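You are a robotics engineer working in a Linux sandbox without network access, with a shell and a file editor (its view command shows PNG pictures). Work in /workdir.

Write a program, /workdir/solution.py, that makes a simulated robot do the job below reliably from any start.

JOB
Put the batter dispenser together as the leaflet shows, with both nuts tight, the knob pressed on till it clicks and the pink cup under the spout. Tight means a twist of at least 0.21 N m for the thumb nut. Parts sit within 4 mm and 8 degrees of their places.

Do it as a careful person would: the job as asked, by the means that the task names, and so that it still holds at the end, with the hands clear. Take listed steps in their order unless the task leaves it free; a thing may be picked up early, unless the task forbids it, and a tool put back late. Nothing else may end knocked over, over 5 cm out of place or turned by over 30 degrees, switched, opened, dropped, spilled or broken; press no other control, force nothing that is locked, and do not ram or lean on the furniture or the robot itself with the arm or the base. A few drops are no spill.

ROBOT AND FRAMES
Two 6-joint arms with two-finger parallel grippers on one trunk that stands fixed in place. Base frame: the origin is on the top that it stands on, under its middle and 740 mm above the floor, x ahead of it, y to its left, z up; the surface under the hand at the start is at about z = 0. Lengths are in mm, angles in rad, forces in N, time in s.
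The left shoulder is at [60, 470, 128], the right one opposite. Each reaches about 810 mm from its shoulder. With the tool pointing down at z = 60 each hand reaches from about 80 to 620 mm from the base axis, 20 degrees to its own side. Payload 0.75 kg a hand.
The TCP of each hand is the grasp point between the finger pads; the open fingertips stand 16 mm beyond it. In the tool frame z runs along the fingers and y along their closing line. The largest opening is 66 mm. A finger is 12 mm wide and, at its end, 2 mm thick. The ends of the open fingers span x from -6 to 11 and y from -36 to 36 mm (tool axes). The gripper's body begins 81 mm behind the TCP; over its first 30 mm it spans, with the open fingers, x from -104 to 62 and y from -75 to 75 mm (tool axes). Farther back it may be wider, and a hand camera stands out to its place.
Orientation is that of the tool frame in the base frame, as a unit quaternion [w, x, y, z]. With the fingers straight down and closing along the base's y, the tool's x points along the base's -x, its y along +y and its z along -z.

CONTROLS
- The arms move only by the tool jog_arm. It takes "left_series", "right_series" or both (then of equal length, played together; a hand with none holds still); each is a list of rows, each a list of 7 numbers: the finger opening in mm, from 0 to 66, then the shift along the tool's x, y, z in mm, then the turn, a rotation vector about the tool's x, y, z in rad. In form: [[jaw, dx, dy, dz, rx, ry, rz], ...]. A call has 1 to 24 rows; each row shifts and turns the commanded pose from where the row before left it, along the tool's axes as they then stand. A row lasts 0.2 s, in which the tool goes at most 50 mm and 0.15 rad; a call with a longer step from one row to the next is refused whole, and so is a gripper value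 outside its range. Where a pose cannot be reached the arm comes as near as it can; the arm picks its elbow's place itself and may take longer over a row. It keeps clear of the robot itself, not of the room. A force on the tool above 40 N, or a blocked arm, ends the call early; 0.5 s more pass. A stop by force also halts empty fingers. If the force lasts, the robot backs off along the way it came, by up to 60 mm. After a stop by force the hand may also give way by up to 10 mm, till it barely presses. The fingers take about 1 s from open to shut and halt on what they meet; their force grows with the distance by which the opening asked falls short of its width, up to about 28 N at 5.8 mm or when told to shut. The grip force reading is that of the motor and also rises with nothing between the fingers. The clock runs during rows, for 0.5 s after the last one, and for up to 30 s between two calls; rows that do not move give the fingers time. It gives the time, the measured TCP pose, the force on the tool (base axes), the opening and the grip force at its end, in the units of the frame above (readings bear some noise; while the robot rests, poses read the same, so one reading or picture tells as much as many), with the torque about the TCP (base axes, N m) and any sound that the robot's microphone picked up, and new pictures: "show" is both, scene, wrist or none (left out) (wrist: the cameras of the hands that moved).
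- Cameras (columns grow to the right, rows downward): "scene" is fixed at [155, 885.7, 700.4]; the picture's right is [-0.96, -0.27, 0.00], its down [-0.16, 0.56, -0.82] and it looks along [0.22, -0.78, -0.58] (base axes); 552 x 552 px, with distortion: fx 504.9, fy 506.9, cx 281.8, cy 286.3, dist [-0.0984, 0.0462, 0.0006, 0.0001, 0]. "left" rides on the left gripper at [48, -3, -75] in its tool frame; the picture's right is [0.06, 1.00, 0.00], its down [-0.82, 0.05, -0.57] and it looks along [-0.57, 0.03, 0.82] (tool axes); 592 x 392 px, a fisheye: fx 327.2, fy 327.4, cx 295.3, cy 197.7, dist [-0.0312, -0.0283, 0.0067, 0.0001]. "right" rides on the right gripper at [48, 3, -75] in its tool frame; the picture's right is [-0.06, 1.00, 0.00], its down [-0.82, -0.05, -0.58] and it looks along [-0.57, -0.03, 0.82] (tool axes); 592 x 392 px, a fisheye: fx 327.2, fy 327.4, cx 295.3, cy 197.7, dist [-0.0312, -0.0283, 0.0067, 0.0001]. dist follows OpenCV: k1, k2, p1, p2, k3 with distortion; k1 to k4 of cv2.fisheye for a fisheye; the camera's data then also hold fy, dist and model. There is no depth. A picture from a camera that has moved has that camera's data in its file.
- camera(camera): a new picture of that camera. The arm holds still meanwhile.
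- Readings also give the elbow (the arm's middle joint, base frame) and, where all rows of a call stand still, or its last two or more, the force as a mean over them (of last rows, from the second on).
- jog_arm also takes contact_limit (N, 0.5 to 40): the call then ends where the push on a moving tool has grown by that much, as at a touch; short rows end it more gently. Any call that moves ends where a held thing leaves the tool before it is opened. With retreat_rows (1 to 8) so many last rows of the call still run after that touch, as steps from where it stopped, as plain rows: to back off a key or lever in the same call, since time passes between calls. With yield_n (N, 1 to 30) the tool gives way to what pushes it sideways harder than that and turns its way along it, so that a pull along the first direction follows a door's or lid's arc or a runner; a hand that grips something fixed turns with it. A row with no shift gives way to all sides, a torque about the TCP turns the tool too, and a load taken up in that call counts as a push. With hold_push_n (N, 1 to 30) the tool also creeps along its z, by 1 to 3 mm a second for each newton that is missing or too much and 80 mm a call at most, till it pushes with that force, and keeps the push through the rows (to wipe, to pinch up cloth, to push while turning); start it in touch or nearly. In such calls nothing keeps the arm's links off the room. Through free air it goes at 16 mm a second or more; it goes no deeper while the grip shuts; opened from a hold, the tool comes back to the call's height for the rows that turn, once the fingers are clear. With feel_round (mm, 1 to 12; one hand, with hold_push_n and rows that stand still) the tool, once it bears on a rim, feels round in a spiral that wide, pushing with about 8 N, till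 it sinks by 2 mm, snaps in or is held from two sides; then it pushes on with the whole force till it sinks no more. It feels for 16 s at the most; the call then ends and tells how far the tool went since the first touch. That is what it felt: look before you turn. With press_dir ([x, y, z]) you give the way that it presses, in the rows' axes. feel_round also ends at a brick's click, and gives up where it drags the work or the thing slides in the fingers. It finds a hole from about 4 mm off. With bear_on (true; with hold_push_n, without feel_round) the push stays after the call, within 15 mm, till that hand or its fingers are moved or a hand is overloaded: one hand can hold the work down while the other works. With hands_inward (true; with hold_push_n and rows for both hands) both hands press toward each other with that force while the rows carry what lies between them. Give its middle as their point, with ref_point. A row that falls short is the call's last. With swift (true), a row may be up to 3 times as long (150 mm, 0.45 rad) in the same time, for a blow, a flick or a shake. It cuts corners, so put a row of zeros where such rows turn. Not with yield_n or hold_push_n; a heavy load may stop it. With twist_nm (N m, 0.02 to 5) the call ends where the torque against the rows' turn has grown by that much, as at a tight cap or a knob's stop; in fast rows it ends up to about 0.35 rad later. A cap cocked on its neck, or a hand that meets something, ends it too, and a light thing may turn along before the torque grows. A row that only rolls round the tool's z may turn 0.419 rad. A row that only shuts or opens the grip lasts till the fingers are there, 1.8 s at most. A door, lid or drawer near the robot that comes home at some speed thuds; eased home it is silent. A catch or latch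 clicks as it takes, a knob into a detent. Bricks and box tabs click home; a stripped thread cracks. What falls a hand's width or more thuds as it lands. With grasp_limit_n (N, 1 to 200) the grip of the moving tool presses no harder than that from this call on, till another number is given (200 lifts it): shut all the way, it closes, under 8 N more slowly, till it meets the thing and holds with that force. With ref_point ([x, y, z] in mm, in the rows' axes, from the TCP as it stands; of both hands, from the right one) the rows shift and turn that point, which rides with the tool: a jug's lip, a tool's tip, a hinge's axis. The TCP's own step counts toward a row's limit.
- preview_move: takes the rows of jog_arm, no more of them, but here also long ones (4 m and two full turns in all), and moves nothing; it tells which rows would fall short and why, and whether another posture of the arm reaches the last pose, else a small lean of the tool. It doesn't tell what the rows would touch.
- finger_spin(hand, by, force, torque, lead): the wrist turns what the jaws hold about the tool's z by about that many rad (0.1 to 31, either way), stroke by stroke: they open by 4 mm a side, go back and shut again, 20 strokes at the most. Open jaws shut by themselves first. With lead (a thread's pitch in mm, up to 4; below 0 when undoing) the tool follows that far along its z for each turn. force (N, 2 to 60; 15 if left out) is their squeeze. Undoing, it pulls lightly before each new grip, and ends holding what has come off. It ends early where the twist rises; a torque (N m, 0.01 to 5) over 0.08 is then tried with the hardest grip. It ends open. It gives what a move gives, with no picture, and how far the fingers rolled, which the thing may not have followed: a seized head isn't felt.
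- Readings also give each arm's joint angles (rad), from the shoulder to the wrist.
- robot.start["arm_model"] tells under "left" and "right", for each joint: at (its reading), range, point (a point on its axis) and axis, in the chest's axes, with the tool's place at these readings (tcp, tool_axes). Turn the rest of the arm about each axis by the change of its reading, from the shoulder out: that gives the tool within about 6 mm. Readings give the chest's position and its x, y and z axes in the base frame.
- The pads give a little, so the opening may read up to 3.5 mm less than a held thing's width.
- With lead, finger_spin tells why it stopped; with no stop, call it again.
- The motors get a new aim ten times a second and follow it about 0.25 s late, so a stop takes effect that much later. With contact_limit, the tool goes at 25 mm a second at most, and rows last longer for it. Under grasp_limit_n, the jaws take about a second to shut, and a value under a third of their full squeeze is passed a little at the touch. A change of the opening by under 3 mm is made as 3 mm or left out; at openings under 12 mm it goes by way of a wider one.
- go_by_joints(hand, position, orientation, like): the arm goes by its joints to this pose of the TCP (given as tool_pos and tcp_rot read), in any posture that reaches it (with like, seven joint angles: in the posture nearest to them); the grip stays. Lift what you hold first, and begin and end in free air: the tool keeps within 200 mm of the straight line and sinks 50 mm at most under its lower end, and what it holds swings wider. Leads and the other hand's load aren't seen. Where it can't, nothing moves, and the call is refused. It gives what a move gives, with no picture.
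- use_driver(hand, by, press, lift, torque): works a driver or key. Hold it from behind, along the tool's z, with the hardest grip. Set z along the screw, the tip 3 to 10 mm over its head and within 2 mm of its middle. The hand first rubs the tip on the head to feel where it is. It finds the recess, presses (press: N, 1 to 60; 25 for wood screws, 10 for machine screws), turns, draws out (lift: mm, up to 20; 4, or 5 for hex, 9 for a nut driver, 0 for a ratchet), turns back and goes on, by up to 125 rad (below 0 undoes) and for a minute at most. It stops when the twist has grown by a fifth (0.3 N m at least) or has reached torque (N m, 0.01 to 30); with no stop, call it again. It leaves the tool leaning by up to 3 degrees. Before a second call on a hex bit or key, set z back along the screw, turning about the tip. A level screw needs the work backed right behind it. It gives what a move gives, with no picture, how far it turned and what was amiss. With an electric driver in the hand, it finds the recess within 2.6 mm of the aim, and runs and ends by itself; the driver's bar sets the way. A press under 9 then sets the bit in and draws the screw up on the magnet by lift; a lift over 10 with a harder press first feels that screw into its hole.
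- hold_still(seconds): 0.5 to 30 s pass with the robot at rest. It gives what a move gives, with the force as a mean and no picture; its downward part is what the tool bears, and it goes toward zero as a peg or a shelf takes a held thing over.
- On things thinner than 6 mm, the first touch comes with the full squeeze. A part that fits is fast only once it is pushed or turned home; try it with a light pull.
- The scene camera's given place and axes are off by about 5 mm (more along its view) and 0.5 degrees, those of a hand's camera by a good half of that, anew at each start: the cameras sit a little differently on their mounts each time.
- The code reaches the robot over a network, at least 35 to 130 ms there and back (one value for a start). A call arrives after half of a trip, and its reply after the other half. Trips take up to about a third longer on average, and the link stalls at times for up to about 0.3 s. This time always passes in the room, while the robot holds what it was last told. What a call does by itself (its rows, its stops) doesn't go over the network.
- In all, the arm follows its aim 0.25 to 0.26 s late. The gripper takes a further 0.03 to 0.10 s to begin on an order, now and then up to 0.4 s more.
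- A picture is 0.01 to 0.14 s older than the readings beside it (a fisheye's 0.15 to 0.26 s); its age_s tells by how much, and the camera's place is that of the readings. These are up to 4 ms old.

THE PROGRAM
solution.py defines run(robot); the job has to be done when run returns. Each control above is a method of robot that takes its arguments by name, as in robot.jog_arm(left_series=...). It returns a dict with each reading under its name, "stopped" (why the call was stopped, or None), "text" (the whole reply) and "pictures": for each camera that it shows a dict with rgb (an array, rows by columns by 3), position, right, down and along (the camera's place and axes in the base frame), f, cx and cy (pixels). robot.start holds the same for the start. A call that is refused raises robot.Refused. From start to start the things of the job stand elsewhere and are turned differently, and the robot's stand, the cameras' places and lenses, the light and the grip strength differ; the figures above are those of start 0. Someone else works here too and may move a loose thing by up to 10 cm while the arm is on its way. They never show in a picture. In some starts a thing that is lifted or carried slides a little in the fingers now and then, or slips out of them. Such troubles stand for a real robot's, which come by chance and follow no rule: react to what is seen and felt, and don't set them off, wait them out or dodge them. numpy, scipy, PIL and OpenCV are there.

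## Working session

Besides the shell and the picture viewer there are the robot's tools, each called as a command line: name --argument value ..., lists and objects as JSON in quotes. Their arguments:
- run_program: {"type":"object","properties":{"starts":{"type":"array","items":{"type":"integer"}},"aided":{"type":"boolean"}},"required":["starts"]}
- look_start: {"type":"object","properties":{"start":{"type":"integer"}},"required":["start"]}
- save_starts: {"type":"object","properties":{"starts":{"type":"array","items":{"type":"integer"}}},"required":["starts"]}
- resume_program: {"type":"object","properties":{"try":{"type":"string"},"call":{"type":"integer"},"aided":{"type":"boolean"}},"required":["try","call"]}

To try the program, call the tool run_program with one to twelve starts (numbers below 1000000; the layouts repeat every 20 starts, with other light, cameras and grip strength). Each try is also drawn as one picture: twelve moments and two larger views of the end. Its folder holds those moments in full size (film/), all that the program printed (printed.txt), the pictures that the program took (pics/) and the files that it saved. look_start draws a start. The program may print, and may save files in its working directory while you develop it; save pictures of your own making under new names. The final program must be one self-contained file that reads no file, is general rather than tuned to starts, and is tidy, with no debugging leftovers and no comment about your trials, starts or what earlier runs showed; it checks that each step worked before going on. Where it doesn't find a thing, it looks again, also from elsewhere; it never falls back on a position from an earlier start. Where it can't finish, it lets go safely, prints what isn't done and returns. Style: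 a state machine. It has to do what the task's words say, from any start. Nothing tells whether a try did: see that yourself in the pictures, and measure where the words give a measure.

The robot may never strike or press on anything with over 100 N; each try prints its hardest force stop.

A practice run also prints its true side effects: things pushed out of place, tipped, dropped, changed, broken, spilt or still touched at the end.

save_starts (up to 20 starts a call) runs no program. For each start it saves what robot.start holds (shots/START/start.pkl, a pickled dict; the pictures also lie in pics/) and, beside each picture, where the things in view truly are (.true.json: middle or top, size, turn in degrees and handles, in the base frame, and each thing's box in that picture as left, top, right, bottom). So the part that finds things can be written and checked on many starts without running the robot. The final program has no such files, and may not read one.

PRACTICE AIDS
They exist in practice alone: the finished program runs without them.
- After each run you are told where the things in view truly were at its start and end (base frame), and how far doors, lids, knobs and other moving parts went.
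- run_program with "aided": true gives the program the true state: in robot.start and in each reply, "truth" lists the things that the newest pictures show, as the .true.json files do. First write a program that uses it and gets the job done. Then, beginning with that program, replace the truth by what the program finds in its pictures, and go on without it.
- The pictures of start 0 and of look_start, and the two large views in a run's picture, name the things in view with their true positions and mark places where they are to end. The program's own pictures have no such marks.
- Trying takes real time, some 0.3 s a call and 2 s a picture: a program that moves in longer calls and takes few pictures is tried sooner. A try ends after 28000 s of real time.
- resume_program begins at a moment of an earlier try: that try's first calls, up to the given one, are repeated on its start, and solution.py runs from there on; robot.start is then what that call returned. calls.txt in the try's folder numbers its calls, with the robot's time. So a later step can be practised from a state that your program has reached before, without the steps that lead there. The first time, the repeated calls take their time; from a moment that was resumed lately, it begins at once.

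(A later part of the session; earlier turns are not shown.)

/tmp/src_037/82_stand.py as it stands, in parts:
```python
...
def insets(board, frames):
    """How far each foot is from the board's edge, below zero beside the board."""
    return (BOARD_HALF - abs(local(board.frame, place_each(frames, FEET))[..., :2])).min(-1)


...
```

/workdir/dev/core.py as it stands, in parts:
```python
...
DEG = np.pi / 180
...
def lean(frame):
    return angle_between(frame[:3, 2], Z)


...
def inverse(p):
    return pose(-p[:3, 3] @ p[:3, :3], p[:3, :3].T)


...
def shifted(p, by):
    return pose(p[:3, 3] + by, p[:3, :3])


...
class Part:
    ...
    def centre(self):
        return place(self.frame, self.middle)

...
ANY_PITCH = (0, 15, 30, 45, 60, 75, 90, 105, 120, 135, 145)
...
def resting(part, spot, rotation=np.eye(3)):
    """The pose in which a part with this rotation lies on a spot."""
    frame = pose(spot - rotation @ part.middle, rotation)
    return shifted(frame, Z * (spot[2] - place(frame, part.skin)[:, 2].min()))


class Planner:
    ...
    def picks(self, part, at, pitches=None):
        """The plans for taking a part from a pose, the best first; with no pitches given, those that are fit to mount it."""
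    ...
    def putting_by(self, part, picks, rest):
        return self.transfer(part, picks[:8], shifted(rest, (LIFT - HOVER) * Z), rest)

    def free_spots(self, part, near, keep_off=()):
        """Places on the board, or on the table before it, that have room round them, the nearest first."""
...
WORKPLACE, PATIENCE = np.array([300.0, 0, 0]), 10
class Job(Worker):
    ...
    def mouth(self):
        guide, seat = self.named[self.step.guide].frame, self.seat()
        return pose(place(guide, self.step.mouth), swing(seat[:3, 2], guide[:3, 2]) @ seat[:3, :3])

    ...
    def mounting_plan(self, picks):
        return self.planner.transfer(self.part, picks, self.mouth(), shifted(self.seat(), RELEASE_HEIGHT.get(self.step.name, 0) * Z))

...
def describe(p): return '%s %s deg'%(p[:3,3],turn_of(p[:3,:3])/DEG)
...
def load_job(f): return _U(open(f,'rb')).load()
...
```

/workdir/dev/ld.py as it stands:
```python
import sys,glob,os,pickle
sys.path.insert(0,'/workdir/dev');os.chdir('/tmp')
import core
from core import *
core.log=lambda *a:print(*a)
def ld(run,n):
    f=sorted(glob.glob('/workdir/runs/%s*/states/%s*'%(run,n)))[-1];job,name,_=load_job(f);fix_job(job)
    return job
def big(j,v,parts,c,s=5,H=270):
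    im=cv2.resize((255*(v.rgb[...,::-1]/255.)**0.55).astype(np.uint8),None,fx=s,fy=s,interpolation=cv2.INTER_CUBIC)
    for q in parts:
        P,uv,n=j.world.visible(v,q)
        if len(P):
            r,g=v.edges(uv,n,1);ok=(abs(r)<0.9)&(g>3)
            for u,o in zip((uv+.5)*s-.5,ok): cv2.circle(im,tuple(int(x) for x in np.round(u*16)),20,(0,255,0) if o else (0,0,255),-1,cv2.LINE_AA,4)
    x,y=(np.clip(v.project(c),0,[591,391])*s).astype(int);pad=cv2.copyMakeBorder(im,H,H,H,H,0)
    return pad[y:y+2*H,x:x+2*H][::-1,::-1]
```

```bash
cd /workdir; cat src/82_stand.py; cat > /tmp/st.py <<'E'
exec(open('/workdir/dev/ld.py').read())
import re
seen={}
for d in sorted(glob.glob('/workdir/runs/03[5-8]_start*')):
    s=int(d.split('start')[1]); 
    fs=sorted(glob.glob(d+'/states/*_ready_stand.pkl'))
    if not fs or s%20 in seen: continue
    try: job,name,_=load_job(fs[0])
    except Exception as e: continue
    seen[s%20]=1
    f=inverse(job.board.frame)@job.stand.frame
    print(s%20,s,np.round(f[:3,3]),'yaw %.0f'%(np.arctan2(f[1,0],f[0,0])/DEG),'lean %.1f'%(lean(f)/DEG),np.round(insets(job.board,job.stand.frame)))
E
OMP_NUM_THREADS=1 python3 /tmp/st.py | sort -n
```

```text
# -------------------------------------------------------------------------- the stand
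# A nut is spun with the fingers straight down, and both hands have to reach the middle. A stand that is
# too far off for that, or not level, is taken to a better site by its posts.
# The functions here take one pose of the stand or a stack of them.

NUT_REACH, MIDDLE_REACH, TAKE_UP, CARRIED = 505.0, np.array([600.0, 575.0]), 12.0, 7.0
FEET = np.array([(x, y, 0) for x in (-100, 100) for y in (-50, 50)])
SMALL = ("cup", "nut", "knob", "spring", "lid")
LATTICE, LATTICE_STEP = np.array(list(itertools.product(range(-24, 13), range(-14, 15), range(-13, 14)))), np.array([15, 15, 10 * DEG])


def place_each(frames, points):
    return np.asarray(points, float) @ frames[..., :3, :3].swapaxes(-1, -2) + frames[..., None, :3, 3]


def levelled(frame):
    return pose(np.r_[frame[:2, 3], BOARD_TOP], swing(frame[:3, 2], Z) @ frame[:3, :3])


def reaches(rig, frames):
    """How far the two posts and the middle lie from each shoulder."""
    spots = place_each(frames, [POST_SPAN * X, -POST_SPAN * X, 0 * X])
    return np.array([norm((spots - hand.shoulder())[..., :2]).T for hand in rig.hands])


def out_of_reach(rig, frames):
    """By how much the work on the stand lies too far from the shoulders."""
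    far = reaches(rig, frames)
    return np.maximum(far[:, :2].min(0).max(0) - NUT_REACH, (far[:, 2].T - MIDDLE_REACH).max(-1))


def insets(board, frames):
    """How far each foot is from the board's edge, below zero beside the board."""
    return (BOARD_HALF - abs(local(board.frame, place_each(frames, FEET))[..., :2])).min(-1)


def plate_gaps(frames, part):
    """How far the plate lies from what stands up of a part, seen from above."""
    cloud = place(part.frame, part.skin)
    cloud = cloud[(cloud[:, 2] < 120) & (cloud[:, 2] > (BOARD_TOP + 4 if part.name == "board" else -20))]
    cloud = np.unique((cloud / 6).round() * [6, 6, 0], axis=0)
    return np.hstack([norm((abs(place_each(np.linalg.inv(some), cloud)[..., :2]) - PLATE_HALF).clip(0)).min(-1)
                      for some in np.array_split(frames, 1 + len(frames) // 500)])


def slides(planner, stand, first):
    """Ways over a lattice from a pose to good sites, the left hand at the first post: (cost, poses, small parts in the way) each."""
    frames = np.tile(levelled(first), (len(LATTICE), 1, 1))
    frames[:, :3, :3] = Rotation.from_rotvec((LATTICE * LATTICE_STEP)[:, 2:] * Z).as_matrix() @ frames[0, :3, :3]
    frames[:, :2, 3] += (LATTICE * LATTICE_STEP)[:, :2]
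    far, feet, here = reaches(planner.rig, frames), insets(planner.board, frames), norm(LATTICE) == 0
    far, off = np.maximum(far[0, 0], far[1, 1]), feet < 4
    keep = (far < max(far[here][0], 620) + 15) & (off <= off[here]).all(1) & (frames[:, 0, 3] > 170)
    cells, frames, far, feet, off, start = LATTICE[keep], frames[keep], far[keep], feet[keep], off[keep], here[keep].argmax()
    gaps = {part: plate_gaps(frames, part) for part in planner.world.parts if part is not stand}
    met = {part: gap < min(gap[start] - 1, 13) for part, gap in gaps.items()}
    small = sum(hit for part, hit in met.items() if part.name in SMALL)
    blocked = np.any([hit for part, hit in met.items() if part.name not in SMALL], 0)
    room = np.min([np.where(met[part], ROOMY, gap) for part, gap in gaps.items() if part is not planner.board], 0)
    toll = (1 + 8 * small + (far - 560).clip(0) / 40 + (30 - room).clip(0) / 10) * (1 + 5 * (off & (feet > -20)).any(1))
    pairs = cKDTree(cells).query_pairs(1.8, output_type="ndarray")
    a, b = np.vstack([pairs, pairs[:, ::-1]]).T
    a, b = np.array([a, b])[:, ~blocked[b] & (off[b] <= off[a]).all(1)]
    lengths = norm((cells[a] - cells[b]) * [0.075, 0.075, 0.12]) * (toll[a] + toll[b]) / 2
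    costs, before = shortest_path(csr_matrix((lengths, (a, b)), (len(cells),) * 2), indices=start, return_predecessors=True)
    reach = out_of_reach(planner.rig, frames)
    costs += small + (45 - room).clip(0) / 15 + (reach + 30).clip(0) / 30 + (18 - feet.min(1)).clip(0) / 10
    costs[off.any(1) | (reach > -5)] = np.inf
    for _ in range(20):
        chain = [costs.argmin()]
        if np.isfinite(costs[chain[0]]):
            while chain[0] != start:
                chain.insert(0, before[chain[0]])
            yield costs[chain[-1]], frames[chain], [part for part, hit in met.items() if hit[chain].any()]
            costs[norm(cells - cells[chain[-1]]) < 2.1] = np.inf


def post_holds(planner, spaces, frames, ends):
    """A hold for each hand on its post that serves through all the poses, or None. The hand that reaches farther chooses first."""
    grip, chosen, clear = GRIPS["stand"][0], {}, []
    holds = [hold_at(grip, pitch * DEG, 1, heading * DEG) for pitch in grip.pitches for heading in range(0, 360, 15)]
    samples = frames[np.linspace(0, len(frames) - 1, 2 + len(frames) // 4).astype(int)]
    for side in np.argsort(-reaches(planner.rig, frames[0]).diagonal()):
        hand, options = planner.rig.hands[side], []
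        for hold in ends[side] @ holds:
            within = norm(backed(frames @ hold, TOOL)[:, :3, 3] - hand.shoulder()).max() < STRETCHED - 5
            if within and all(space.along([frame @ hold], 20) for space, frame in zip(clear, samples)):
                options.append((hold, [backed(frames[0] @ hold, APPROACH), *(frames @ hold), backed(frames[-1] @ hold, APPROACH)]))
        found = planner.best(spaces[side], options, 10)
        if not found:
            return None
        chosen[hand] = found[1]
        arms = [hand.links(min(hand.postures(tool), key=discomfort)) for tool in samples @ found[1]]
        clear = [Space(planner.rig.other(hand), planner.board, [arm_skin(arm, gape(grip))], gape(grip)) for arm in arms]
    return chosen


def stand_passage(planner, stand):
    """The best way for the stand, or else the first part of one, that the hands can follow: (poses, holds, parts in the way), or None."""
    spaces = [planner.space(hand, gape(stand.grip), [stand], True) for hand in planner.rig.hands]
    ways = sorted((way for spin in stand.spins() for way in slides(planner, stand, stand.frame @ spin)), key=lambda way: way[0])
    for share, (_, frames, in_way) in itertools.product((1, 0.6, 0.35, 0.2, 0.12), ways):
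        frames, flip = frames[:int(share * len(frames)) + 1], inverse(frames[0]) @ levelled(stand.frame)
        holds = len(frames) > 1 and post_holds(planner, spaces, np.array([stand.frame @ flip, *frames]), stand.spins())
        if holds:
            return frames @ flip, {hand: flip @ hold for hand, hold in holds.items()}, in_way
    return None


0 140 [-44. -23.  12.] yaw 93 lean 0.0 [149.  71. 160.  60.]
1 121 [152. -26.   8.] yaw -3 lean 3.6 [110. 106. -89. -94.]
2 122 [-78.  25.   7.] yaw 178 lean 3.7 [137. 140. -16. -19.]
3 143 [15. 39. 12.] yaw 162 lean 0.0 [34. 65. 95. 65.]
4 144 [94. 14. 13.] yaw 88 lean 0.0 [ 20. 120.  13. 113.]
5 145 [-35.   0.  12.] yaw 90 lean 0.0 [145.  75. 145.  75.]
6 146 [-47.  22.  12.] yaw 12 lean 0.0 [ 25.   5.  99. 120.]
7 127 [-121.  -13.    7.] yaw 10 lean 3.7 [-50. -68. 146. 128.]
8 128 [125. -18.   8.] yaw 6 lean 3.4 [129. 140. -69. -58.]
9 129 [-95. -30.   8.] yaw 6 lean 3.6 [-29. -40. 150. 159.]
10 150 [-126.   20.   12.] yaw 84 lean 0.0 [ 74. -25.  94.  -6.]
11 151 [-83. -47.  12.] yaw 78 lean 0.0 [105.   7. 146.  48.]
12 112 [139. -44.   8.] yaw 2 lean 3.2 [119. 123. -80. -76.]
13 133 [101. -68.   8.] yaw 5 lean 3.3 [154. 158. -45. -37.]
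14 154 [-35.  -0.  12.] yaw 90 lean 0.0 [145.  75. 145.  75.]
15 175 [-93.  13.  12.] yaw 134 lean 0.0 [148. 100.  34. -38.]
16 176 [ 11. -76.  13.] yaw 2 lean 0.0 [73. 69. 47. 51.]
17 177 [ -4. -53.  12.] yaw 178 lean 0.0 [62. 66. 58. 54.]
18 178 [-104.    9.   12.] yaw 140 lean 0.0 [156.  99.  12. -53.]
19 139 [160. -74.   8.] yaw 171 lean 3.2 [-106.  -90.   91.  107.]
```

```bash
cd /workdir; for d in runs/03[4-8]_start*; do echo "$(basename $d) $(grep -c thud $d/log.txt) $(grep -h 'TROUBLE' $d/log.txt | cut -c19-70 | sed 's/ *$//' | uniq -c | awk '{$1=$1};1' | head -5 | tr '\n' ';')"; done | cut -c1-250; grep -h "left the tool\|thud" runs/03[4-8]_start*/log.txt | cut -c1-170 | head -30
```

```text
034_start101 0 4 a pose is out of reach;
034_start102 0 4 the stand does not come along;
034_start104 0 2 the funnel does not go on;1 the rod does not go on;
034_start108 0 1 the cup is not where it was;1 the nut is not in sight;1 the rod does not go on;1 a move was stopped: stopped in row 3 (right hand): t;1 a move was stopped: stopped in row 4 (right hand): t;
034_start109 0 4 the stand does not come along;
034_start112 0 1 the stand does not come along;1 a move was stopped: stopped in row 11 (left hand): t;4 a move was stopped: stopped in row 4 (left hand): th;
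034_start113 0 3 a pose is out of reach;1 a move was stopped: stopped in row 6 (left hand): th;
034_start119 0 2 a pose is out of reach;1 the cup is not in sight;1 the yoke does not go on;1 a turn was stopped: stopped in row 4 (left hand): th;1 a turn was stopped: stopped in row 5 (left hand): th;
035_start112 0 
036_start121 0 
036_start122 0 1 the stand does not come along;1 no free route for the right hand;1 a move was stopped: None;1 the nut is not where it was;3 the spring does not go on;
036_start127 0 1 the cup is not in sight;
036_start128 0 1 the yoke does not go on;1 the nut is not seen on its stud;
036_start129 0 1 the rod does not go on;
036_start132 0 
036_start133 0 
036_start139 0 1 the nut is not in sight;1 the nut is not where it was;1 the spring does not go on;1 a pose is out of reach;1 the spring has slipped;
037_start140 0 1 a move was stopped: stopped in row 6 (left hand): th;1 the nut is not where it was;
037_start143 0 
037_start144 0 1 the spring does not go on;
037_start145 1 1 a turn was stopped: stopped in row 3 (right hand): t;1 a move was stopped: stopped in row 15 (right hand):;
037_start146 0 1 the yoke does not go on;
037_start150 0 1 a turn was stopped: stopped in row 3 (left hand): th;5 the nut does not go on;1 a move was stopped: stopped in row 3 (left hand): th;
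037_start151 0 1 a turn was stopped: stopped in row 4 (left hand): th;4 the nut does not go on;1 a move was stopped: stopped in row 1 (left hand): th;1 the nut does not go on;
037_start154 0 1 the spring does not go on;6 there is no way to take the spring;
038_start170 1 1 the nut has slipped;1 the nut is not seen on its stud;5 the nut is not in sight;
038_start171 0 
038_start173 0 1 the nut is not where it was;7 there is no way to take the nut;
038_start174 0 
038_start175 0 
038_start176 0 1 the yoke does not go on;7 there is no way to take the nut;
038_start177 0 
038_start178 0 
 119  301   <jog_arm> stopped in row 11 (left hand): the held thing left the tool; the commanded pose is now the measured one stopped in row 11 (left hand): the held thin
 120  302 TROUBLE a move was stopped: stopped in row 11 (left hand): the held thing left the tool; the commanded pose is now the measured one
 303  453   <jog_arm> stopped in row 6 (left hand): the held thing left the tool; the commanded pose is now the measured one stopped in row 6 (left hand): the held thing 
 304  454 TROUBLE a move was stopped: stopped in row 6 (left hand): the held thing left the tool; the commanded pose is now the measured one
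 539  792   <jog_arm> stopped in row 4 (left hand): the held thing left the tool; the commanded pose is now the measured one stopped in row 4 (left hand): the held thing 
 539  792 TROUBLE a turn was stopped: stopped in row 4 (left hand): the held thing left the tool; the commanded pose is now the measured one
 604  867   <jog_arm> stopped in row 5 (left hand): the held thing left the tool; the commanded pose is now the measured one stopped in row 5 (left hand): the held thing 
 604  867 TROUBLE a turn was stopped: stopped in row 5 (left hand): the held thing left the tool; the commanded pose is now the measured one
  93  261   <jog_arm> stopped in row 6 (left hand): the held thing left the tool; the commanded pose is now the measured one stopped in row 6 (left hand): the held thing 
  93  261 TROUBLE a move was stopped: stopped in row 6 (left hand): the held thing left the tool; the commanded pose is now the measured one
 466  758   <jog_arm> stopped in row 3 (right hand): the held thing left the tool; the commanded pose is now the measured one stopped in row 3 (right hand): the held thin
 466  758 TROUBLE a turn was stopped: stopped in row 3 (right hand): the held thing left the tool; the commanded pose is now the measured one
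 709 1113   <jog_arm> stopped in row 15 (right hand): the held thing left the tool; the commanded pose is now the measured one heard: thud | stopped in row 15 (right hand
 709 1113 TROUBLE a move was stopped: stopped in row 15 (right hand): the held thing left the tool; the commanded pose is now the measured one
 267  481   <jog_arm> stopped in row 3 (left hand): the held thing left the tool; the commanded pose is now the measured one stopped in row 3 (left hand): the held thing 
 267  481 TROUBLE a turn was stopped: stopped in row 3 (left hand): the held thing left the tool; the commanded pose is now the measured one
 241  449   <jog_arm> stopped in row 4 (left hand): the held thing left the tool; the commanded pose is now the measured one stopped in row 4 (left hand): the held thing 
 241  449 TROUBLE a turn was stopped: stopped in row 4 (left hand): the held thing left the tool; the commanded pose is now the measured one
 314  520   <jog_arm> None heard: thud
```

```bash
cd /workdir; grep -n "TROUBLE\|plan\|STATE\|site" runs/038_start176/log.txt | sed -n 1,75p | cut -c1-150 | grep -v "regrip\|stroke"; echo; grep "TROUBLE\|plan\|STATE\|site" runs/038_start173/log.txt | sed -n 1,60p | cut -c1-150| grep -v "regrip\|stroke"
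```

```text
1:   0    0 STATE survey None
54:  28  165 STATE next_step None
55:  28  165 STATE ready_stand the cup in the ring
58:  32  180 site [346.6  -5.2  12. ] [ 0.  -0.  71.8] deg 8 []
74:  70  230 STATE survey the cup in the ring
77:  94  255 STATE next_step the cup in the ring
78:  94  255 STATE ready_stand the cup in the ring
81:  98  260 STATE next_step the cup in the ring
83: 102  265 STATE assess the cup in the ring
84: 102  265 STATE choose_grasp the cup in the ring
85: 102  265 plan right 0.32 pitch 0 None
86: 102  265 STATE pick the cup in the ring
92: 115  274 STATE approach the cup in the ring
100: 125  286 STATE insert the cup in the ring
110: 132  293 STATE release the cup in the ring
111: 134  295 STATE check the cup in the ring
116: 136  296 STATE step_done the cup in the ring
117: 136  296 STATE next_step the cup in the ring
119: 140  300 STATE assess the yoke on the posts
120: 140  300 STATE choose_grasp the yoke on the posts
121: 140  301 plan left 0.29 pitch 0 None
122: 140  301 STATE pick the yoke on the posts
128: 153  310 STATE approach the yoke on the posts
135: 173  330 STATE insert the yoke on the posts
146: 181  338 TROUBLE the yoke does not go on 
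147: 181  338 STATE recover the yoke on the posts
163: 185  343 STATE try_again the yoke on the posts
164: 185  343 STATE put_down the yoke on the posts
171: 196  356 STATE survey the yoke on the posts
179: 224  390 STATE next_step the yoke on the posts
181: 228  397 STATE assess the yoke on the posts
182: 228  397 STATE choose_grasp the yoke on the posts
183: 228  397 plan left 0.29 pitch 0 None
184: 228  397 STATE pick the yoke on the posts
190: 242  406 STATE approach the yoke on the posts
197: 261  425 STATE insert the yoke on the posts
207: 268  432 STATE release the yoke on the posts
208: 270  434 STATE check the yoke on the posts
213: 272  436 STATE step_done the yoke on the posts
214: 272  436 STATE next_step the yoke on the posts
216: 276  442 STATE assess the first nut tight
217: 276  442 STATE choose_grasp the first nut tight
218: 276  442 plan left 0.46 pitch 0 None
219: 276  442 STATE pick the first nut tight
226: 290  458 STATE approach the first nut tight
235: 309  484 STATE insert the first nut tight
246: 316  493 STATE start_nut the first nut tight
294: 405  608 STATE tighten the first nut tight
296: 417  625 STATE release the first nut tight
297: 419  627 STATE check the first nut tight
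304: 420  628 STATE step_done the first nut tight
305: 420  628 STATE next_step the first nut tight
307: 424  635 STATE assess the second nut tight
308: 424  635 STATE choose_grasp the second nut tight
309: 424  637 plan left 0.29 pitch 15 [241.   77.   11.9]
310: 424  637 STATE pick the second nut tight
319: 437  650 STATE put_by the second nut tight
326: 447  669 STATE next_step the second nut tight
328: 452  676 STATE assess the second nut tight
329: 452  676 STATE choose_grasp the second nut tight

   0    0 STATE survey None
  28  169 STATE next_step None
  28  169 STATE ready_stand the cup in the ring
  32  183 site [369. -24.  12.] [  0.    0.  -75.9] deg 13 ['nut']
  32  183 STATE clear_site the cup in the ring
  37  192 STATE pick the cup in the ring
  40  197 TROUBLE the nut is not where it was 
  40  197 STATE recover the cup in the ring
  42  199 STATE survey the cup in the ring
  65  231 STATE next_step the cup in the ring
  65  231 STATE ready_stand the cup in the ring
  69  237 site [370.  -23.4  12. ] [  0.    0.  -75.9] deg 13 ['nut']
  69  237 STATE clear_site the cup in the ring
  74  242 STATE pick the cup in the ring
  90  255 STATE put_by the cup in the ring
 100  266 STATE next_step the cup in the ring
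 100  266 STATE ready_stand the cup in the ring
 104  270 site [340.1 -23.4  12. ] [  0.    0.  -75.9] deg 14 ['cup']
 104  270 STATE clear_site the cup in the ring
 108  276 STATE pick the cup in the ring
 128  289 STATE put_by the cup in the ring
 139  297 STATE next_step the cup in the ring
 139  297 STATE ready_stand the cup in the ring
 143  302 site [324.6 -23.5  12. ] [  0.    0.  -65.9] deg 12 []
 185  348 STATE survey the cup in the ring
 213  395 STATE next_step the cup in the ring
 213  395 STATE ready_stand the cup in the ring
 217  404 STATE next_step the cup in the ring
 222  409 STATE assess the cup in the ring
 222  409 STATE choose_grasp the cup in the ring
 222  410 plan right 0.29 pitch 0 None
 222  410 STATE pick the cup in the ring
 236  421 STATE approach the cup in the ring
 245  435 STATE insert the cup in the ring
 250  439 STATE release the cup in the ring
 252  441 STATE check the cup in the ring
 254  443 STATE step_done the cup in the ring
 254  443 STATE next_step the cup in the ring
 258  449 STATE assess the yoke on the posts
 258  449 STATE choose_grasp the yoke on the posts
 258  449 plan left 0.25 pitch 15 None
 258  449 STATE pick the yoke on the posts
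 274  464 STATE approach the yoke on the posts
 294  488 STATE insert the yoke on the posts
 302  495 STATE release the yoke on the posts
 304  497 STATE check the yoke on the posts
 306  499 STATE step_done the yoke on the posts
 306  499 STATE next_step the yoke on the posts
 312  519 STATE assess the first nut tight
 312  519 STATE choose_grasp the first nut tight
 312  520 plan right 0.75 pitch 30 [217.5 -96.7  11.8]
 312  520 STATE pick the first nut tight
 326  531 STATE put_by the first nut tight
 335  542 STATE next_step the first nut tight
 339  547 STATE assess the first nut tight
 339  547 STATE choose_grasp the first nut tight
 339  549 plan right 0.47 pitch 15 [217.6 -96.7  11.8]
 339  549 STATE pick the first nut tight
 353  560 STATE put_by the first nut tight
 361  568 STATE next_step the first nut tight
```

```bash
cd /workdir; cat > /tmp/rl.py <<'E'
exec(open('/workdir/dev/ld.py').read())
import time
for run,n in (('038_start176','0452_choose'),('038_start173','0339_choose')):
    j=ld(run,n);p=j.part
    print(run,p.centre(),lean(p.frame)/DEG,'stand',describe(j.stand.frame),'mouth',j.mouth()[:3,3])
    for dx in (-8,-4,0,4,8):
        row=[]
        for dy in (-8,-4,0,4,8):
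            at=shifted(p.frame,np.array([dx,dy,0]));pk=j.planner.picks(p,at);pl=j.mounting_plan(pk)
            row.append('%s/%s'%(''.join(q.hand.name[0] for q in pk) or '-',pl and '%.2f'%pl.cost))
        print(dx,row)
    t=time.time()
    for spot in j.planner.free_spots(p,WORKPLACE)[:30]:
        at=resting(p,spot);pk=j.planner.picks(p,at);pl=j.mounting_plan(pk)
        print(np.round(spot),[(q.hand.name[0],round(q.cost,2)) for q in pk],pl and (pl.hand.name,round(pl.cost,2)), bool(j.planner.putting_by(p,j.planner.picks(p,p.frame,ANY_PITCH),at)))
    print(time.time()-t)
E
OMP_NUM_THREADS=1 python3 /tmp/rl.py; cat dev/dry.py
```

```text
038_start176 [242.4  73.6  20.2] 0.0073003476681004235 stand [353.1   1.   12.1] [-0. -0. 73.] deg mouth [325.2 -89.9 193.1]
-8 ['r/0.51', 'rl/0.52', 'rl/0.47', 'lr/0.51', 'lr/0.66']
-4 ['-/None', '-/None', 'lr/0.66', 'lr/0.69', 'lr/0.81']
0 ['-/None', '-/None', '-/None', 'lr/0.88', 'lr/1.09']
4 ['-/None', '-/None', '-/None', '-/None', 'lr/1.33']
8 ['-/None', '-/None', '-/None', '-/None', '-/None']
[241.  52.  12.] [] None True
[241.  27.  12.] [] None True
[241.  77.  12.] [('l', np.float64(0.43)), ('r', np.float64(0.63))] ('right', np.float64(0.82)) True
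[241. 102.  12.] [('l', np.float64(0.25))] None True
[241.   2.  12.] [] None True
[241. 127.  12.] [('l', np.float64(0.07))] None True
[141. -48.  -0.] [('r', np.float64(0.02)), ('l', np.float64(0.03))] ('right', np.float64(0.2)) True
[241. 152.  12.] [('l', np.float64(0.07))] None True
[141.  52.  -0.] [('r', np.float64(0.01)), ('l', np.float64(0.02))] ('right', np.float64(0.2)) True
[141.  27.  -0.] [('r', np.float64(0.03)), ('l', np.float64(0.07))] ('right', np.float64(0.21)) True
[141.   2.  -0.] [('r', np.float64(0.09)), ('l', np.float64(0.09))] ('right', np.float64(0.27)) True
[141. -23.  -0.] [('l', np.float64(0.06)), ('r', np.float64(0.08))] ('right', np.float64(0.26)) True
[141. -73.  -0.] [('r', np.float64(0.02)), ('l', np.float64(0.03))] ('right', np.float64(0.2)) True
[141.  77.  -0.] [('r', np.float64(0.01)), ('l', np.float64(0.02))] ('right', np.float64(0.19)) True
[266.  77.  12.] [] None True
[241. 177.  12.] [('l', np.float64(0.02))] None True
[141. -98.  -0.] [('r', np.float64(0.02)), ('l', np.float64(0.13))] ('right', np.float64(0.2)) True
[266. 102.  12.] [] None True
[141. 102.  -0.] [('l', np.float64(0.02)), ('r', np.float64(0.23))] ('right', np.float64(0.41)) True
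[ 240. -173.   12.] [('r', np.float64(0.06))] ('right', np.float64(0.24)) True
[266. 127.  12.] [('l', np.float64(0.3))] None True
[ 265. -173.   12.] [('r', np.float64(0.1))] ('right', np.float64(0.28)) True
[ 141. -123.   -0.] [('r', np.float64(0.02))] ('right', np.float64(0.2)) True
[141. 127.  -0.] [('l', np.float64(0.02))] None True
[266. 177.  12.] [('l', np.float64(0.09))] None True
[266. 152.  12.] [('l', np.float64(0.11))] None True
[116. -98.  -0.] [('r', np.float64(0.01)), ('l', np.float64(0.07))] ('right', np.float64(0.2)) True
[116. 102.  -0.] [('l', np.float64(0.03)), ('r', np.float64(0.12))] ('right', np.float64(0.3)) True
[491. -48.  12.] [] None False
[241. 202.  12.] [('l', np.float64(0.02))] None True
35.16447138786316
038_start173 [221.7 -92.6  20.2] 0.005806560230056232 stand [325.6 -20.3  12.2] [ -0.  -0. -67.] deg mouth [ 362.7 -107.7  193.3]
-8 ['r/0.44', 'r/0.63', '-/None', '-/None', '-/None']
-4 ['r/0.60', 'r/0.64', '-/None', '-/None', '-/None']
0 ['r/0.65', '-/None', '-/None', '-/None', '-/None']
4 ['-/None', '-/None', '-/None', '-/None', '-/None']
8 ['-/None', '-/None', '-/None', '-/None', '-/None']
[217. -97.  12.] [('r', np.float64(0.46))] ('right', np.float64(0.63)) True
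[218. -72.  12.] [] None True
[219. -47.  12.] [] None True
[124.  82.  -0.] [('r', np.float64(0.01)), ('l', np.float64(0.02))] ('right', np.float64(0.19)) True
[471.  -5.  12.] [] None True
[225. 128.  12.] [('l', np.float64(0.22))] None True
[118. -93.  -0.] [('l', np.float64(0.01)), ('r', np.float64(0.02))] ('right', np.float64(0.19)) True
[124. 107.  -0.] [('l', np.float64(0.02)), ('r', np.float64(0.32))] ('right', np.float64(0.5)) True
[242. -98.  12.] [] None True
[ 242. -123.   12.] [] None True
[423.  46.  12.] [] None True
[447.  20.  12.] [] None True
[123.  57.  -0.] [('r', np.float64(0.06)), ('l', np.float64(0.08))] ('right', np.float64(0.23)) True
[250. 127.  12.] [] None True
[400. 122.  12.] [('l', np.float64(0.01))] None True
[118. -68.  -0.] [('l', np.float64(0.03)), ('r', np.float64(0.05))] ('right', np.float64(0.22)) True
[276. 151.  12.] [('l', np.float64(0.36))] None True
[399.  97.  12.] [('l', np.float64(0.34))] None True
[251. 152.  12.] [('l', np.float64(0.2))] None True
[446.  -5.  12.] [] None True
[ 217. -122.   12.] [('r', np.float64(0.2))] ('right', np.float64(0.38)) True
[470. -30.  12.] [] None True
[301. 151.  12.] [('l', np.float64(0.32))] None True
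[122.  32.  -0.] [('r', np.float64(0.09)), ('l', np.float64(0.28))] ('right', np.float64(0.26)) True
[119. -43.  -0.] [('l', np.float64(0.06)), ('r', np.float64(0.08))] ('right', np.float64(0.25)) True
[275. 126.  12.] [] None True
[ 99. 108.  -0.] [('l', np.float64(0.02)), ('r', np.float64(0.24))] ('right', np.float64(0.42)) True
[121.   7.  -0.] [('l', np.float64(0.12)), ('r', np.float64(0.24))] ('right', np.float64(0.42)) True
[120. -18.  -0.] [('r', np.float64(0.11)), ('l', np.float64(0.16))] ('right', np.float64(0.28)) True
[125. 132.  -0.] [('l', np.float64(0.02))] None True
41.671736001968384
"""dry run of the planning: teleporting robot, perfect sight. dry.py [layouts] [seed]"""
import sys,time
exec(open('/workdir/dev/ld.py').read())
LINES=[]
def lg(*a): LINES.append(' '.join(str(x) for x in a))
core.log=lg;core.debug_views=lambda *a:None;core.truth_line=lambda *a:None;core.print=lambda *a:lg(*a)
class V:
    def __init__(s,h): s.eye=place(h.now(),h.mount[:3,3])
J=[None];LOWERING.update(knob=(5,12),nut=(1,12))
def move(s,paths,stride=35.,free=True):
    for h,p in paths.items():
        h.joints=h.command=np.array(p[-1])
        if h.jaw>0: h.opening=h.jaw
def set_jaws(s,hands,opening,force=200):
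    j=J[0]
    for h in hands:
        h.jaw=opening;h.opening=opening or (16 if len(hands)>1 else j.part.grip.width)
def roll(s,h,a): h.joints=h.command=h.joints-np.eye(6)[5]*h.side*a;h.twist=0.5 if J[0].nut_height()<0.7 else 0.03
def push(s,*a,**k): s.clicks+=1
Rig.move,Rig.set_jaws,Rig.roll,Rig.push=move,set_jaws,roll,push
Rig.picture=lambda s,h:V(h);Rig.relax=lambda s,*h:None;Hand.strain=lambda s,p:np.zeros(3)
Hand.correction=lambda s,t,p,tilt,ease=0.3:s.path_through([t])[0]
Worker.follow=lambda *a,**k:1.0;World.support=lambda *a,**k:(1.0,100);World.fit=lambda *a,**k:None
def refind(s,v,p): return True
Job.survey=lambda s:s.next_step;Finder.refind=refind;Finder.find_coils=lambda *a:1.0
_let=Worker.let_go
def let_go(s,h,o):
    p=s.load(h);_let(s,h,o)
    if p: p.frame=shifted(p.frame,Z*(s.finder.floor(place(p.frame,p.skin))-place(p.frame,p.skin)[:,2]).max()) if s.rest is not None else p.frame
Worker.let_go=let_go
def first_states():
    out={}
    for d in sorted(glob.glob('/workdir/runs/0[2-9]*_start*')):
        fs=[f for f in sorted(glob.glob(d+'/states/*next_step.pkl')) if int(f.split('/')[-1][:4])<40]
        if fs and int(d.split('/')[-1][:3])>=25: out[int(d.split('start')[-1])%20]=fs[0]
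    return out
def jiggle(j,rng):
    """someone moves one or two small parts"""
    for p in rng.choice([p for p in j.stock if p.name in ('cup','nut','knob','spring','lid')],2,replace=False):
        for _ in range(30):
            f=shifted(p.frame,turn(Z*rng.uniform(0,7))@X*rng.uniform(40,100));c=place(f,p.skin)
            pts=np.vstack(j.planner.skins([p,j.board])+FIXTURES+[place(j.board.frame,s.skin(8)) for s in j.board.solids[1:]])
            fl=j.finder.floor(c)
            if cKDTree(pts[:,:2]).query(c[::5,:2])[0].min()>12 and np.ptp(fl)==0 and abs(local(j.board.frame,c)[:,1]).max()<420:
                p.frame=shifted(f,Z*(fl-c[:,2]).max());lg('moved',p.name,p.centre());break
def dry(L,f,seed=0):
    j,name,_=load_job(f);fix_job(j);J[0]=j;LINES.clear();t=time.time()
    for p in j.stock+[j.board]:
        q=Part(p.name);p.grip,p.solids,p.skin=q.grip,q.solids,q.skin;p.held_solids=getattr(p,"held_solids",q.solids)
    if seed: jiggle(j,np.random.default_rng(seed*100+L))
    state=j.next_step;n=0;bad=None
    while state and n<400:
        n+=1;lg('STATE',state.__name__,j.step and j.step.label)
        try: state=state()
        except Trouble as e: bad='%s in %s at %s: %s'%(e,state.__name__,j.step.label,describe(j.part.pose_at(j.rig.postures())) if j.part and j.part.frame is not None else '');break
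    relays=[LINES[i].split('put_by ')[1].split()[1] for i in range(len(LINES)) if 'STATE put_by' in LINES[i]]
    print(L,seed,'%.0fs'%(time.time()-t),'BAD '+bad if bad else 'ok','relays',relays,'carry' if any('carried' in l for l in LINES) else '',flush=True)
    open('/tmp/dry_%d_%d.txt'%(L,seed),'w').write('\n'.join(LINES))
    if bad: pickle.dump(j,open('/tmp/dry_%d_%d.pkl'%(L,seed),'wb'))
    return j
if __name__=='__main__':
    F=first_states()
    Ls=[int(x) for x in sys.argv[1].split(',')] if len(sys.argv)>1 and sys.argv[1]!='all' else sorted(F)
    seeds=[int(x) for x in sys.argv[2].split(',')] if len(sys.argv)>2 else [0]
    from multiprocessing import Pool
    def one(a): dry(a[0],F[a[0]],a[1])
    with Pool(2) as p: p.map(one,[(L,s) for s in seeds for L in Ls],1)
```

```bash
cd /workdir; cat dev/sub.py; cat dev/build.sh; cat src/60_world.py | sed -n 1,209p
```

```text
def sub(f,a,b):
    f='/workdir/src/'+[x for x in __import__('os').listdir('/workdir/src') if x.startswith(f)][0]
    s=open(f).read();assert s.count(a)==1,(f,a[:60],s.count(a));open(f,'w').write(s.replace(a,b))
def between(f,a,b,new):
    """replaces from the start of a up to (not including) b"""
    f='/workdir/src/'+[x for x in __import__('os').listdir('/workdir/src') if x.startswith(f)][0]
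    s=open(f).read();assert s.count(a)==1,(f,a,s.count(a));i=s.index(a);j=len(s) if b is None else s.index(b,i+1);open(f,'w').write(s[:i]+new+s[j:])
#!/bin/bash
cd /workdir; cat src/*.py dev/debug.py > dev/core.py
python3 dev/final.py
# ------------------------------------------------------------------------ the world

SEEN, CLEARLY_SEEN = 0.47, 0.72


def spread(across, up, tilt, spin=0.0):
    return np.array([across, across, up, tilt, tilt, spin]) + 1e-4


class Part:
    """A rigid thing. Its frame is given in the world, or in the tool of the arm that holds it."""

    def __init__(self, name):
        self.name, self.solids, self.grip = name, SOLIDS[name](), GRIPS.get(name, [None])[0]
        self.skin = np.vstack([solid.skin(5 if self.grip else 12) for solid in self.solids])
        self.middle = (self.skin.min(0) + self.skin.max(0)) / 2
        self.reach = norm(self.skin - self.middle).max()
        self.frame, self.holder, self.held_solids = None, None, self.solids

    def shape(self):
        return self.solids if self.holder is None else self.held_solids

    def glints(self):
        """A loose spring is known by its texture rather than by its outline."""
        return self.name == "spring" and self.holder is None

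    def absorb(self, step):
        self.frame = nudged(self.frame @ pose(self.middle), step) @ pose(-self.middle)

    def pose_at(self, joints):
        return self.frame if self.holder is None else self.holder.tool(joints[self.holder]) @ self.frame

    def centre(self):
        return place(self.frame, self.middle)

    def spins(self):
        """The turns about its axis that leave the part as it is."""
        count = 2 if self.name in ("stand", "yoke") else 24
        return [pose(0 * Z, turn(Z * 2 * np.pi * i / count)) for i in range(count)]

    def hides(self, at, points, eye):
        points, eye = local(at, points), local(at, eye)
        way = unit(points - eye)
        near = norm(np.cross(way, self.middle - eye)) < self.reach
        hidden = np.zeros(len(points), bool)
        if near.any():
            hidden[near] = np.any([solid.hides(points[near], eye) for solid in self.shape()], 0)
        return hidden

    def outline(self, at, eye, spacing):
        """Points, spacing rad apart, and tangents of the outline that the part does not hide itself."""
        step = spacing * max(norm(local(at, eye) - self.middle), 60)
        points, tangents = joined([solid.outline(local(at, eye), step) for solid in self.shape()])
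        points, tangents = place(at, points), tangents @ at[:3, :3].T
        shown = ~self.hides(at, points, eye)
        return points[shown], tangents[shown]


class World:
    """Kalman filter over the arms' corrections and the parts' poses."""

    def __init__(self):
        self.slots, self.covariance, self.parts = {}, np.zeros((0, 0)), []

    def enter(self, item, spread):
        """Gives an item of the state a fresh uncertainty, a vector of spreads or a covariance."""
        size = len(self.covariance)
        if item not in self.slots:
            self.slots[item] = np.arange(size, size + len(spread))
            self.covariance = np.pad(self.covariance, (0, len(spread)))
        self.covariance[self.slots[item]] = self.covariance[:, self.slots[item]] = 0
        self.loosen(item, spread)

    def loosen(self, item, spread):
        spread = np.asarray(spread, float)
        self.covariance[np.ix_(self.slots[item], self.slots[item])] += np.diag(spread ** 2) if spread.ndim == 1 else spread

    def loosen_together(self, parts, spread):
        """Allows for a common motion of some parts, about the first one's origin and along the world's axes."""
        motion = twists(pose(parts[0].frame[:3, 3])) * spread
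        steps = np.vstack([twists(inverse(part.frame @ pose(part.middle))) @ motion for part in parts])
        slots = np.concatenate([self.slots[part] for part in parts])
        self.covariance[np.ix_(slots, slots)] += steps @ steps.T

    def put(self, part, frame, spread, holder=None):
        """Sets a part's frame; spread is along and about the axes of that frame's parent."""
        part.frame, part.holder = frame, holder
        axes = np.kron(np.eye(2), frame[:3, :3].T)
        self.enter(part, axes @ np.diag(np.square(spread)) @ axes.T)
        if part not in self.parts:
            self.parts.append(part)

    def attach(self, part, base, offset, spread):
        """Sets a part at an offset from its base, sharing that one's uncertainty."""
        self.put(part, base.frame @ offset, spread)
        link = twists(inverse(part.frame @ pose(part.middle)) @ base.frame @ pose(base.middle))
        own, shared = self.slots[part], link @ self.covariance[self.slots[base]]
        self.covariance[own] += shared
        self.covariance[:, own] += shared.T
        self.loosen(part, shared[:, self.slots[base]] @ link.T)

    def lose(self, part):
        part.frame = part.holder = None
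        if part in self.parts:
            self.parts.remove(part)

    def snapshot(self):
        return self.covariance.copy(), list(self.parts), {item: dict(vars(item)) for item in self.slots}

    def restore(self, snapshot, views=()):
        covariance, self.parts, fields = snapshot[0], list(snapshot[1]), snapshot[2]
        self.covariance[:len(covariance), :len(covariance)] = covariance
        for item, values in fields.items():
            vars(item).update(values)
        for view in views:
            view.locate()

    def visible(self, view, part, at=None, spacing=3.0):
        """Points, pixels and normals of the part's outline, as far as nothing hides it."""
        points, tangents = part.outline(part.pose_at(view.joints) if at is None else at, view.eye, spacing / view.focal[0])
        pixels, normals = view.normals(points, tangents)
        shown = sample(view.free, pixels) > 0.99
        shown[shown] = self.in_sight(view.owner, view.eye, points[shown], part, view.joints, view.openings)
        return points[shown], pixels[shown], normals[shown]

    def in_sight(self, owner, eye, points, but, joints, openings):
        shown = np.ones(len(points), bool)
        for other in self.parts:
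            if other is not but and shown.any():
                shown[shown] = ~other.hides(other.pose_at(joints), points[shown] + 3 * Z * (other.name == "board"), eye)
        for arm in joints:
            if arm is not owner and shown.any():
                shown[shown] = ~arm_hides(arm.links(joints[arm]), openings[arm], points[shown], eye)
        return shown

    def motions(self, view, part):
        """Motion of the part against the camera, for each number of the state."""
        out = np.zeros((6, len(self.covariance)))
        out[:, self.slots[part]] = twists(part.pose_at(view.joints) @ pose(part.middle))
        if part.holder is not None:
            out[:, self.slots[part.holder]] = part.holder.sensitivity(view.joints[part.holder], False)
        out[:, self.slots[view.owner]] -= view.owner.sensitivity(view.joints[view.owner], True)
        return out

    def support(self, views, part, at=None):
        """The share of the part's visible outline that lies on edges, and its number of points."""
        found = []
        for view in views:
            _, pixels, normals = self.visible(view, part, at)
            if len(pixels):
                miss, strength = view.edges(pixels, normals, 1.0)
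                found.extend((abs(miss) < 0.9) & (strength > 3))
        return np.mean(found) if found else 0.0, len(found)

    def fit(self, views, parts, reaches=(2.5, 1.5, 1, 1), searches=()):
        """Updates the state from the parts' outlines: first searched for so many pixels, then led to the edges within reach."""
        items = [item for item in self.slots if not isinstance(item, Part) or item.frame is not None]
        size = len(self.covariance)
        prior = np.linalg.inv(self.covariance)
        shake_prior = np.diag(np.repeat([0.15, 0.0005], 3) ** -2.0)
        total, shakes = np.zeros(size), [np.zeros(6) for _ in views]
        for view in views:
            view.shake = np.eye(4)
            view.locate()
        for reach, search in [(search / 2, search) for search in searches] + [(reach, 0) for reach in reaches]:
            terms = [self.edge_terms(view, parts, reach, search) for view in views]
            step, shake_steps = np.zeros(size), [np.zeros(6) for _ in views]
            for _ in range(3):
                information, pull, backs = prior.copy(), -prior @ total, []
                for rows, shake, shake_step in zip(terms, shakes, shake_steps):
                    both, push = np.zeros((size + 6, size + 6)), np.zeros(size + 6)
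                    for slopes, motion, miss, weight in rows:
                        rest = miss - slopes @ (motion @ np.r_[step, shake_step])
                        weight = weight / (1 + (rest / (0.6 * reach)) ** 2) ** (1 if search else 2)
                        both += motion.T @ (slopes.T @ (slopes * weight[:, None])) @ motion
                        push += motion.T @ (slopes.T @ (weight * miss))
                    ease = np.linalg.inv(both[size:, size:] + shake_prior)
                    link, own = both[:size, size:], push[size:] - shake_prior @ shake
                    information += both[:size, :size] - link @ ease @ link.T
                    pull += push[:size] - link @ ease @ own
                    backs.append((ease, link, own))
                step = np.linalg.solve(information, pull)
                shake_steps = [ease @ (own - link.T @ step) for ease, link, own in backs]
            total += step
            for item in items:
                item.absorb(step[self.slots[item]])
            for view, shake, shake_step in zip(views, shakes, shake_steps):
                shake += shake_step
                view.shake = nudged(view.shake, shake_step)
                view.locate()
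        covariance = np.linalg.inv(information)
        self.covariance = (covariance + covariance.T) / 2

    def edge_terms(self, view, parts, reach, search):
        rows = []
        for part in parts:
            points, pixels, normals = self.visible(view, part)
            if len(points) < 8:
                continue
            if search:
                miss, weight = view.match(pixels, normals, search, part.glints())
            else:
                miss, strength = view.edges(pixels, normals, reach)
                weight = strength / (strength + 8) / reach ** 2 / (1 + len(points) / 120)
            motion = np.c_[self.motions(view, part), -twists(view.pose)]
            rows.append((view.slopes(points, normals), motion, miss, weight))
        return rows
```

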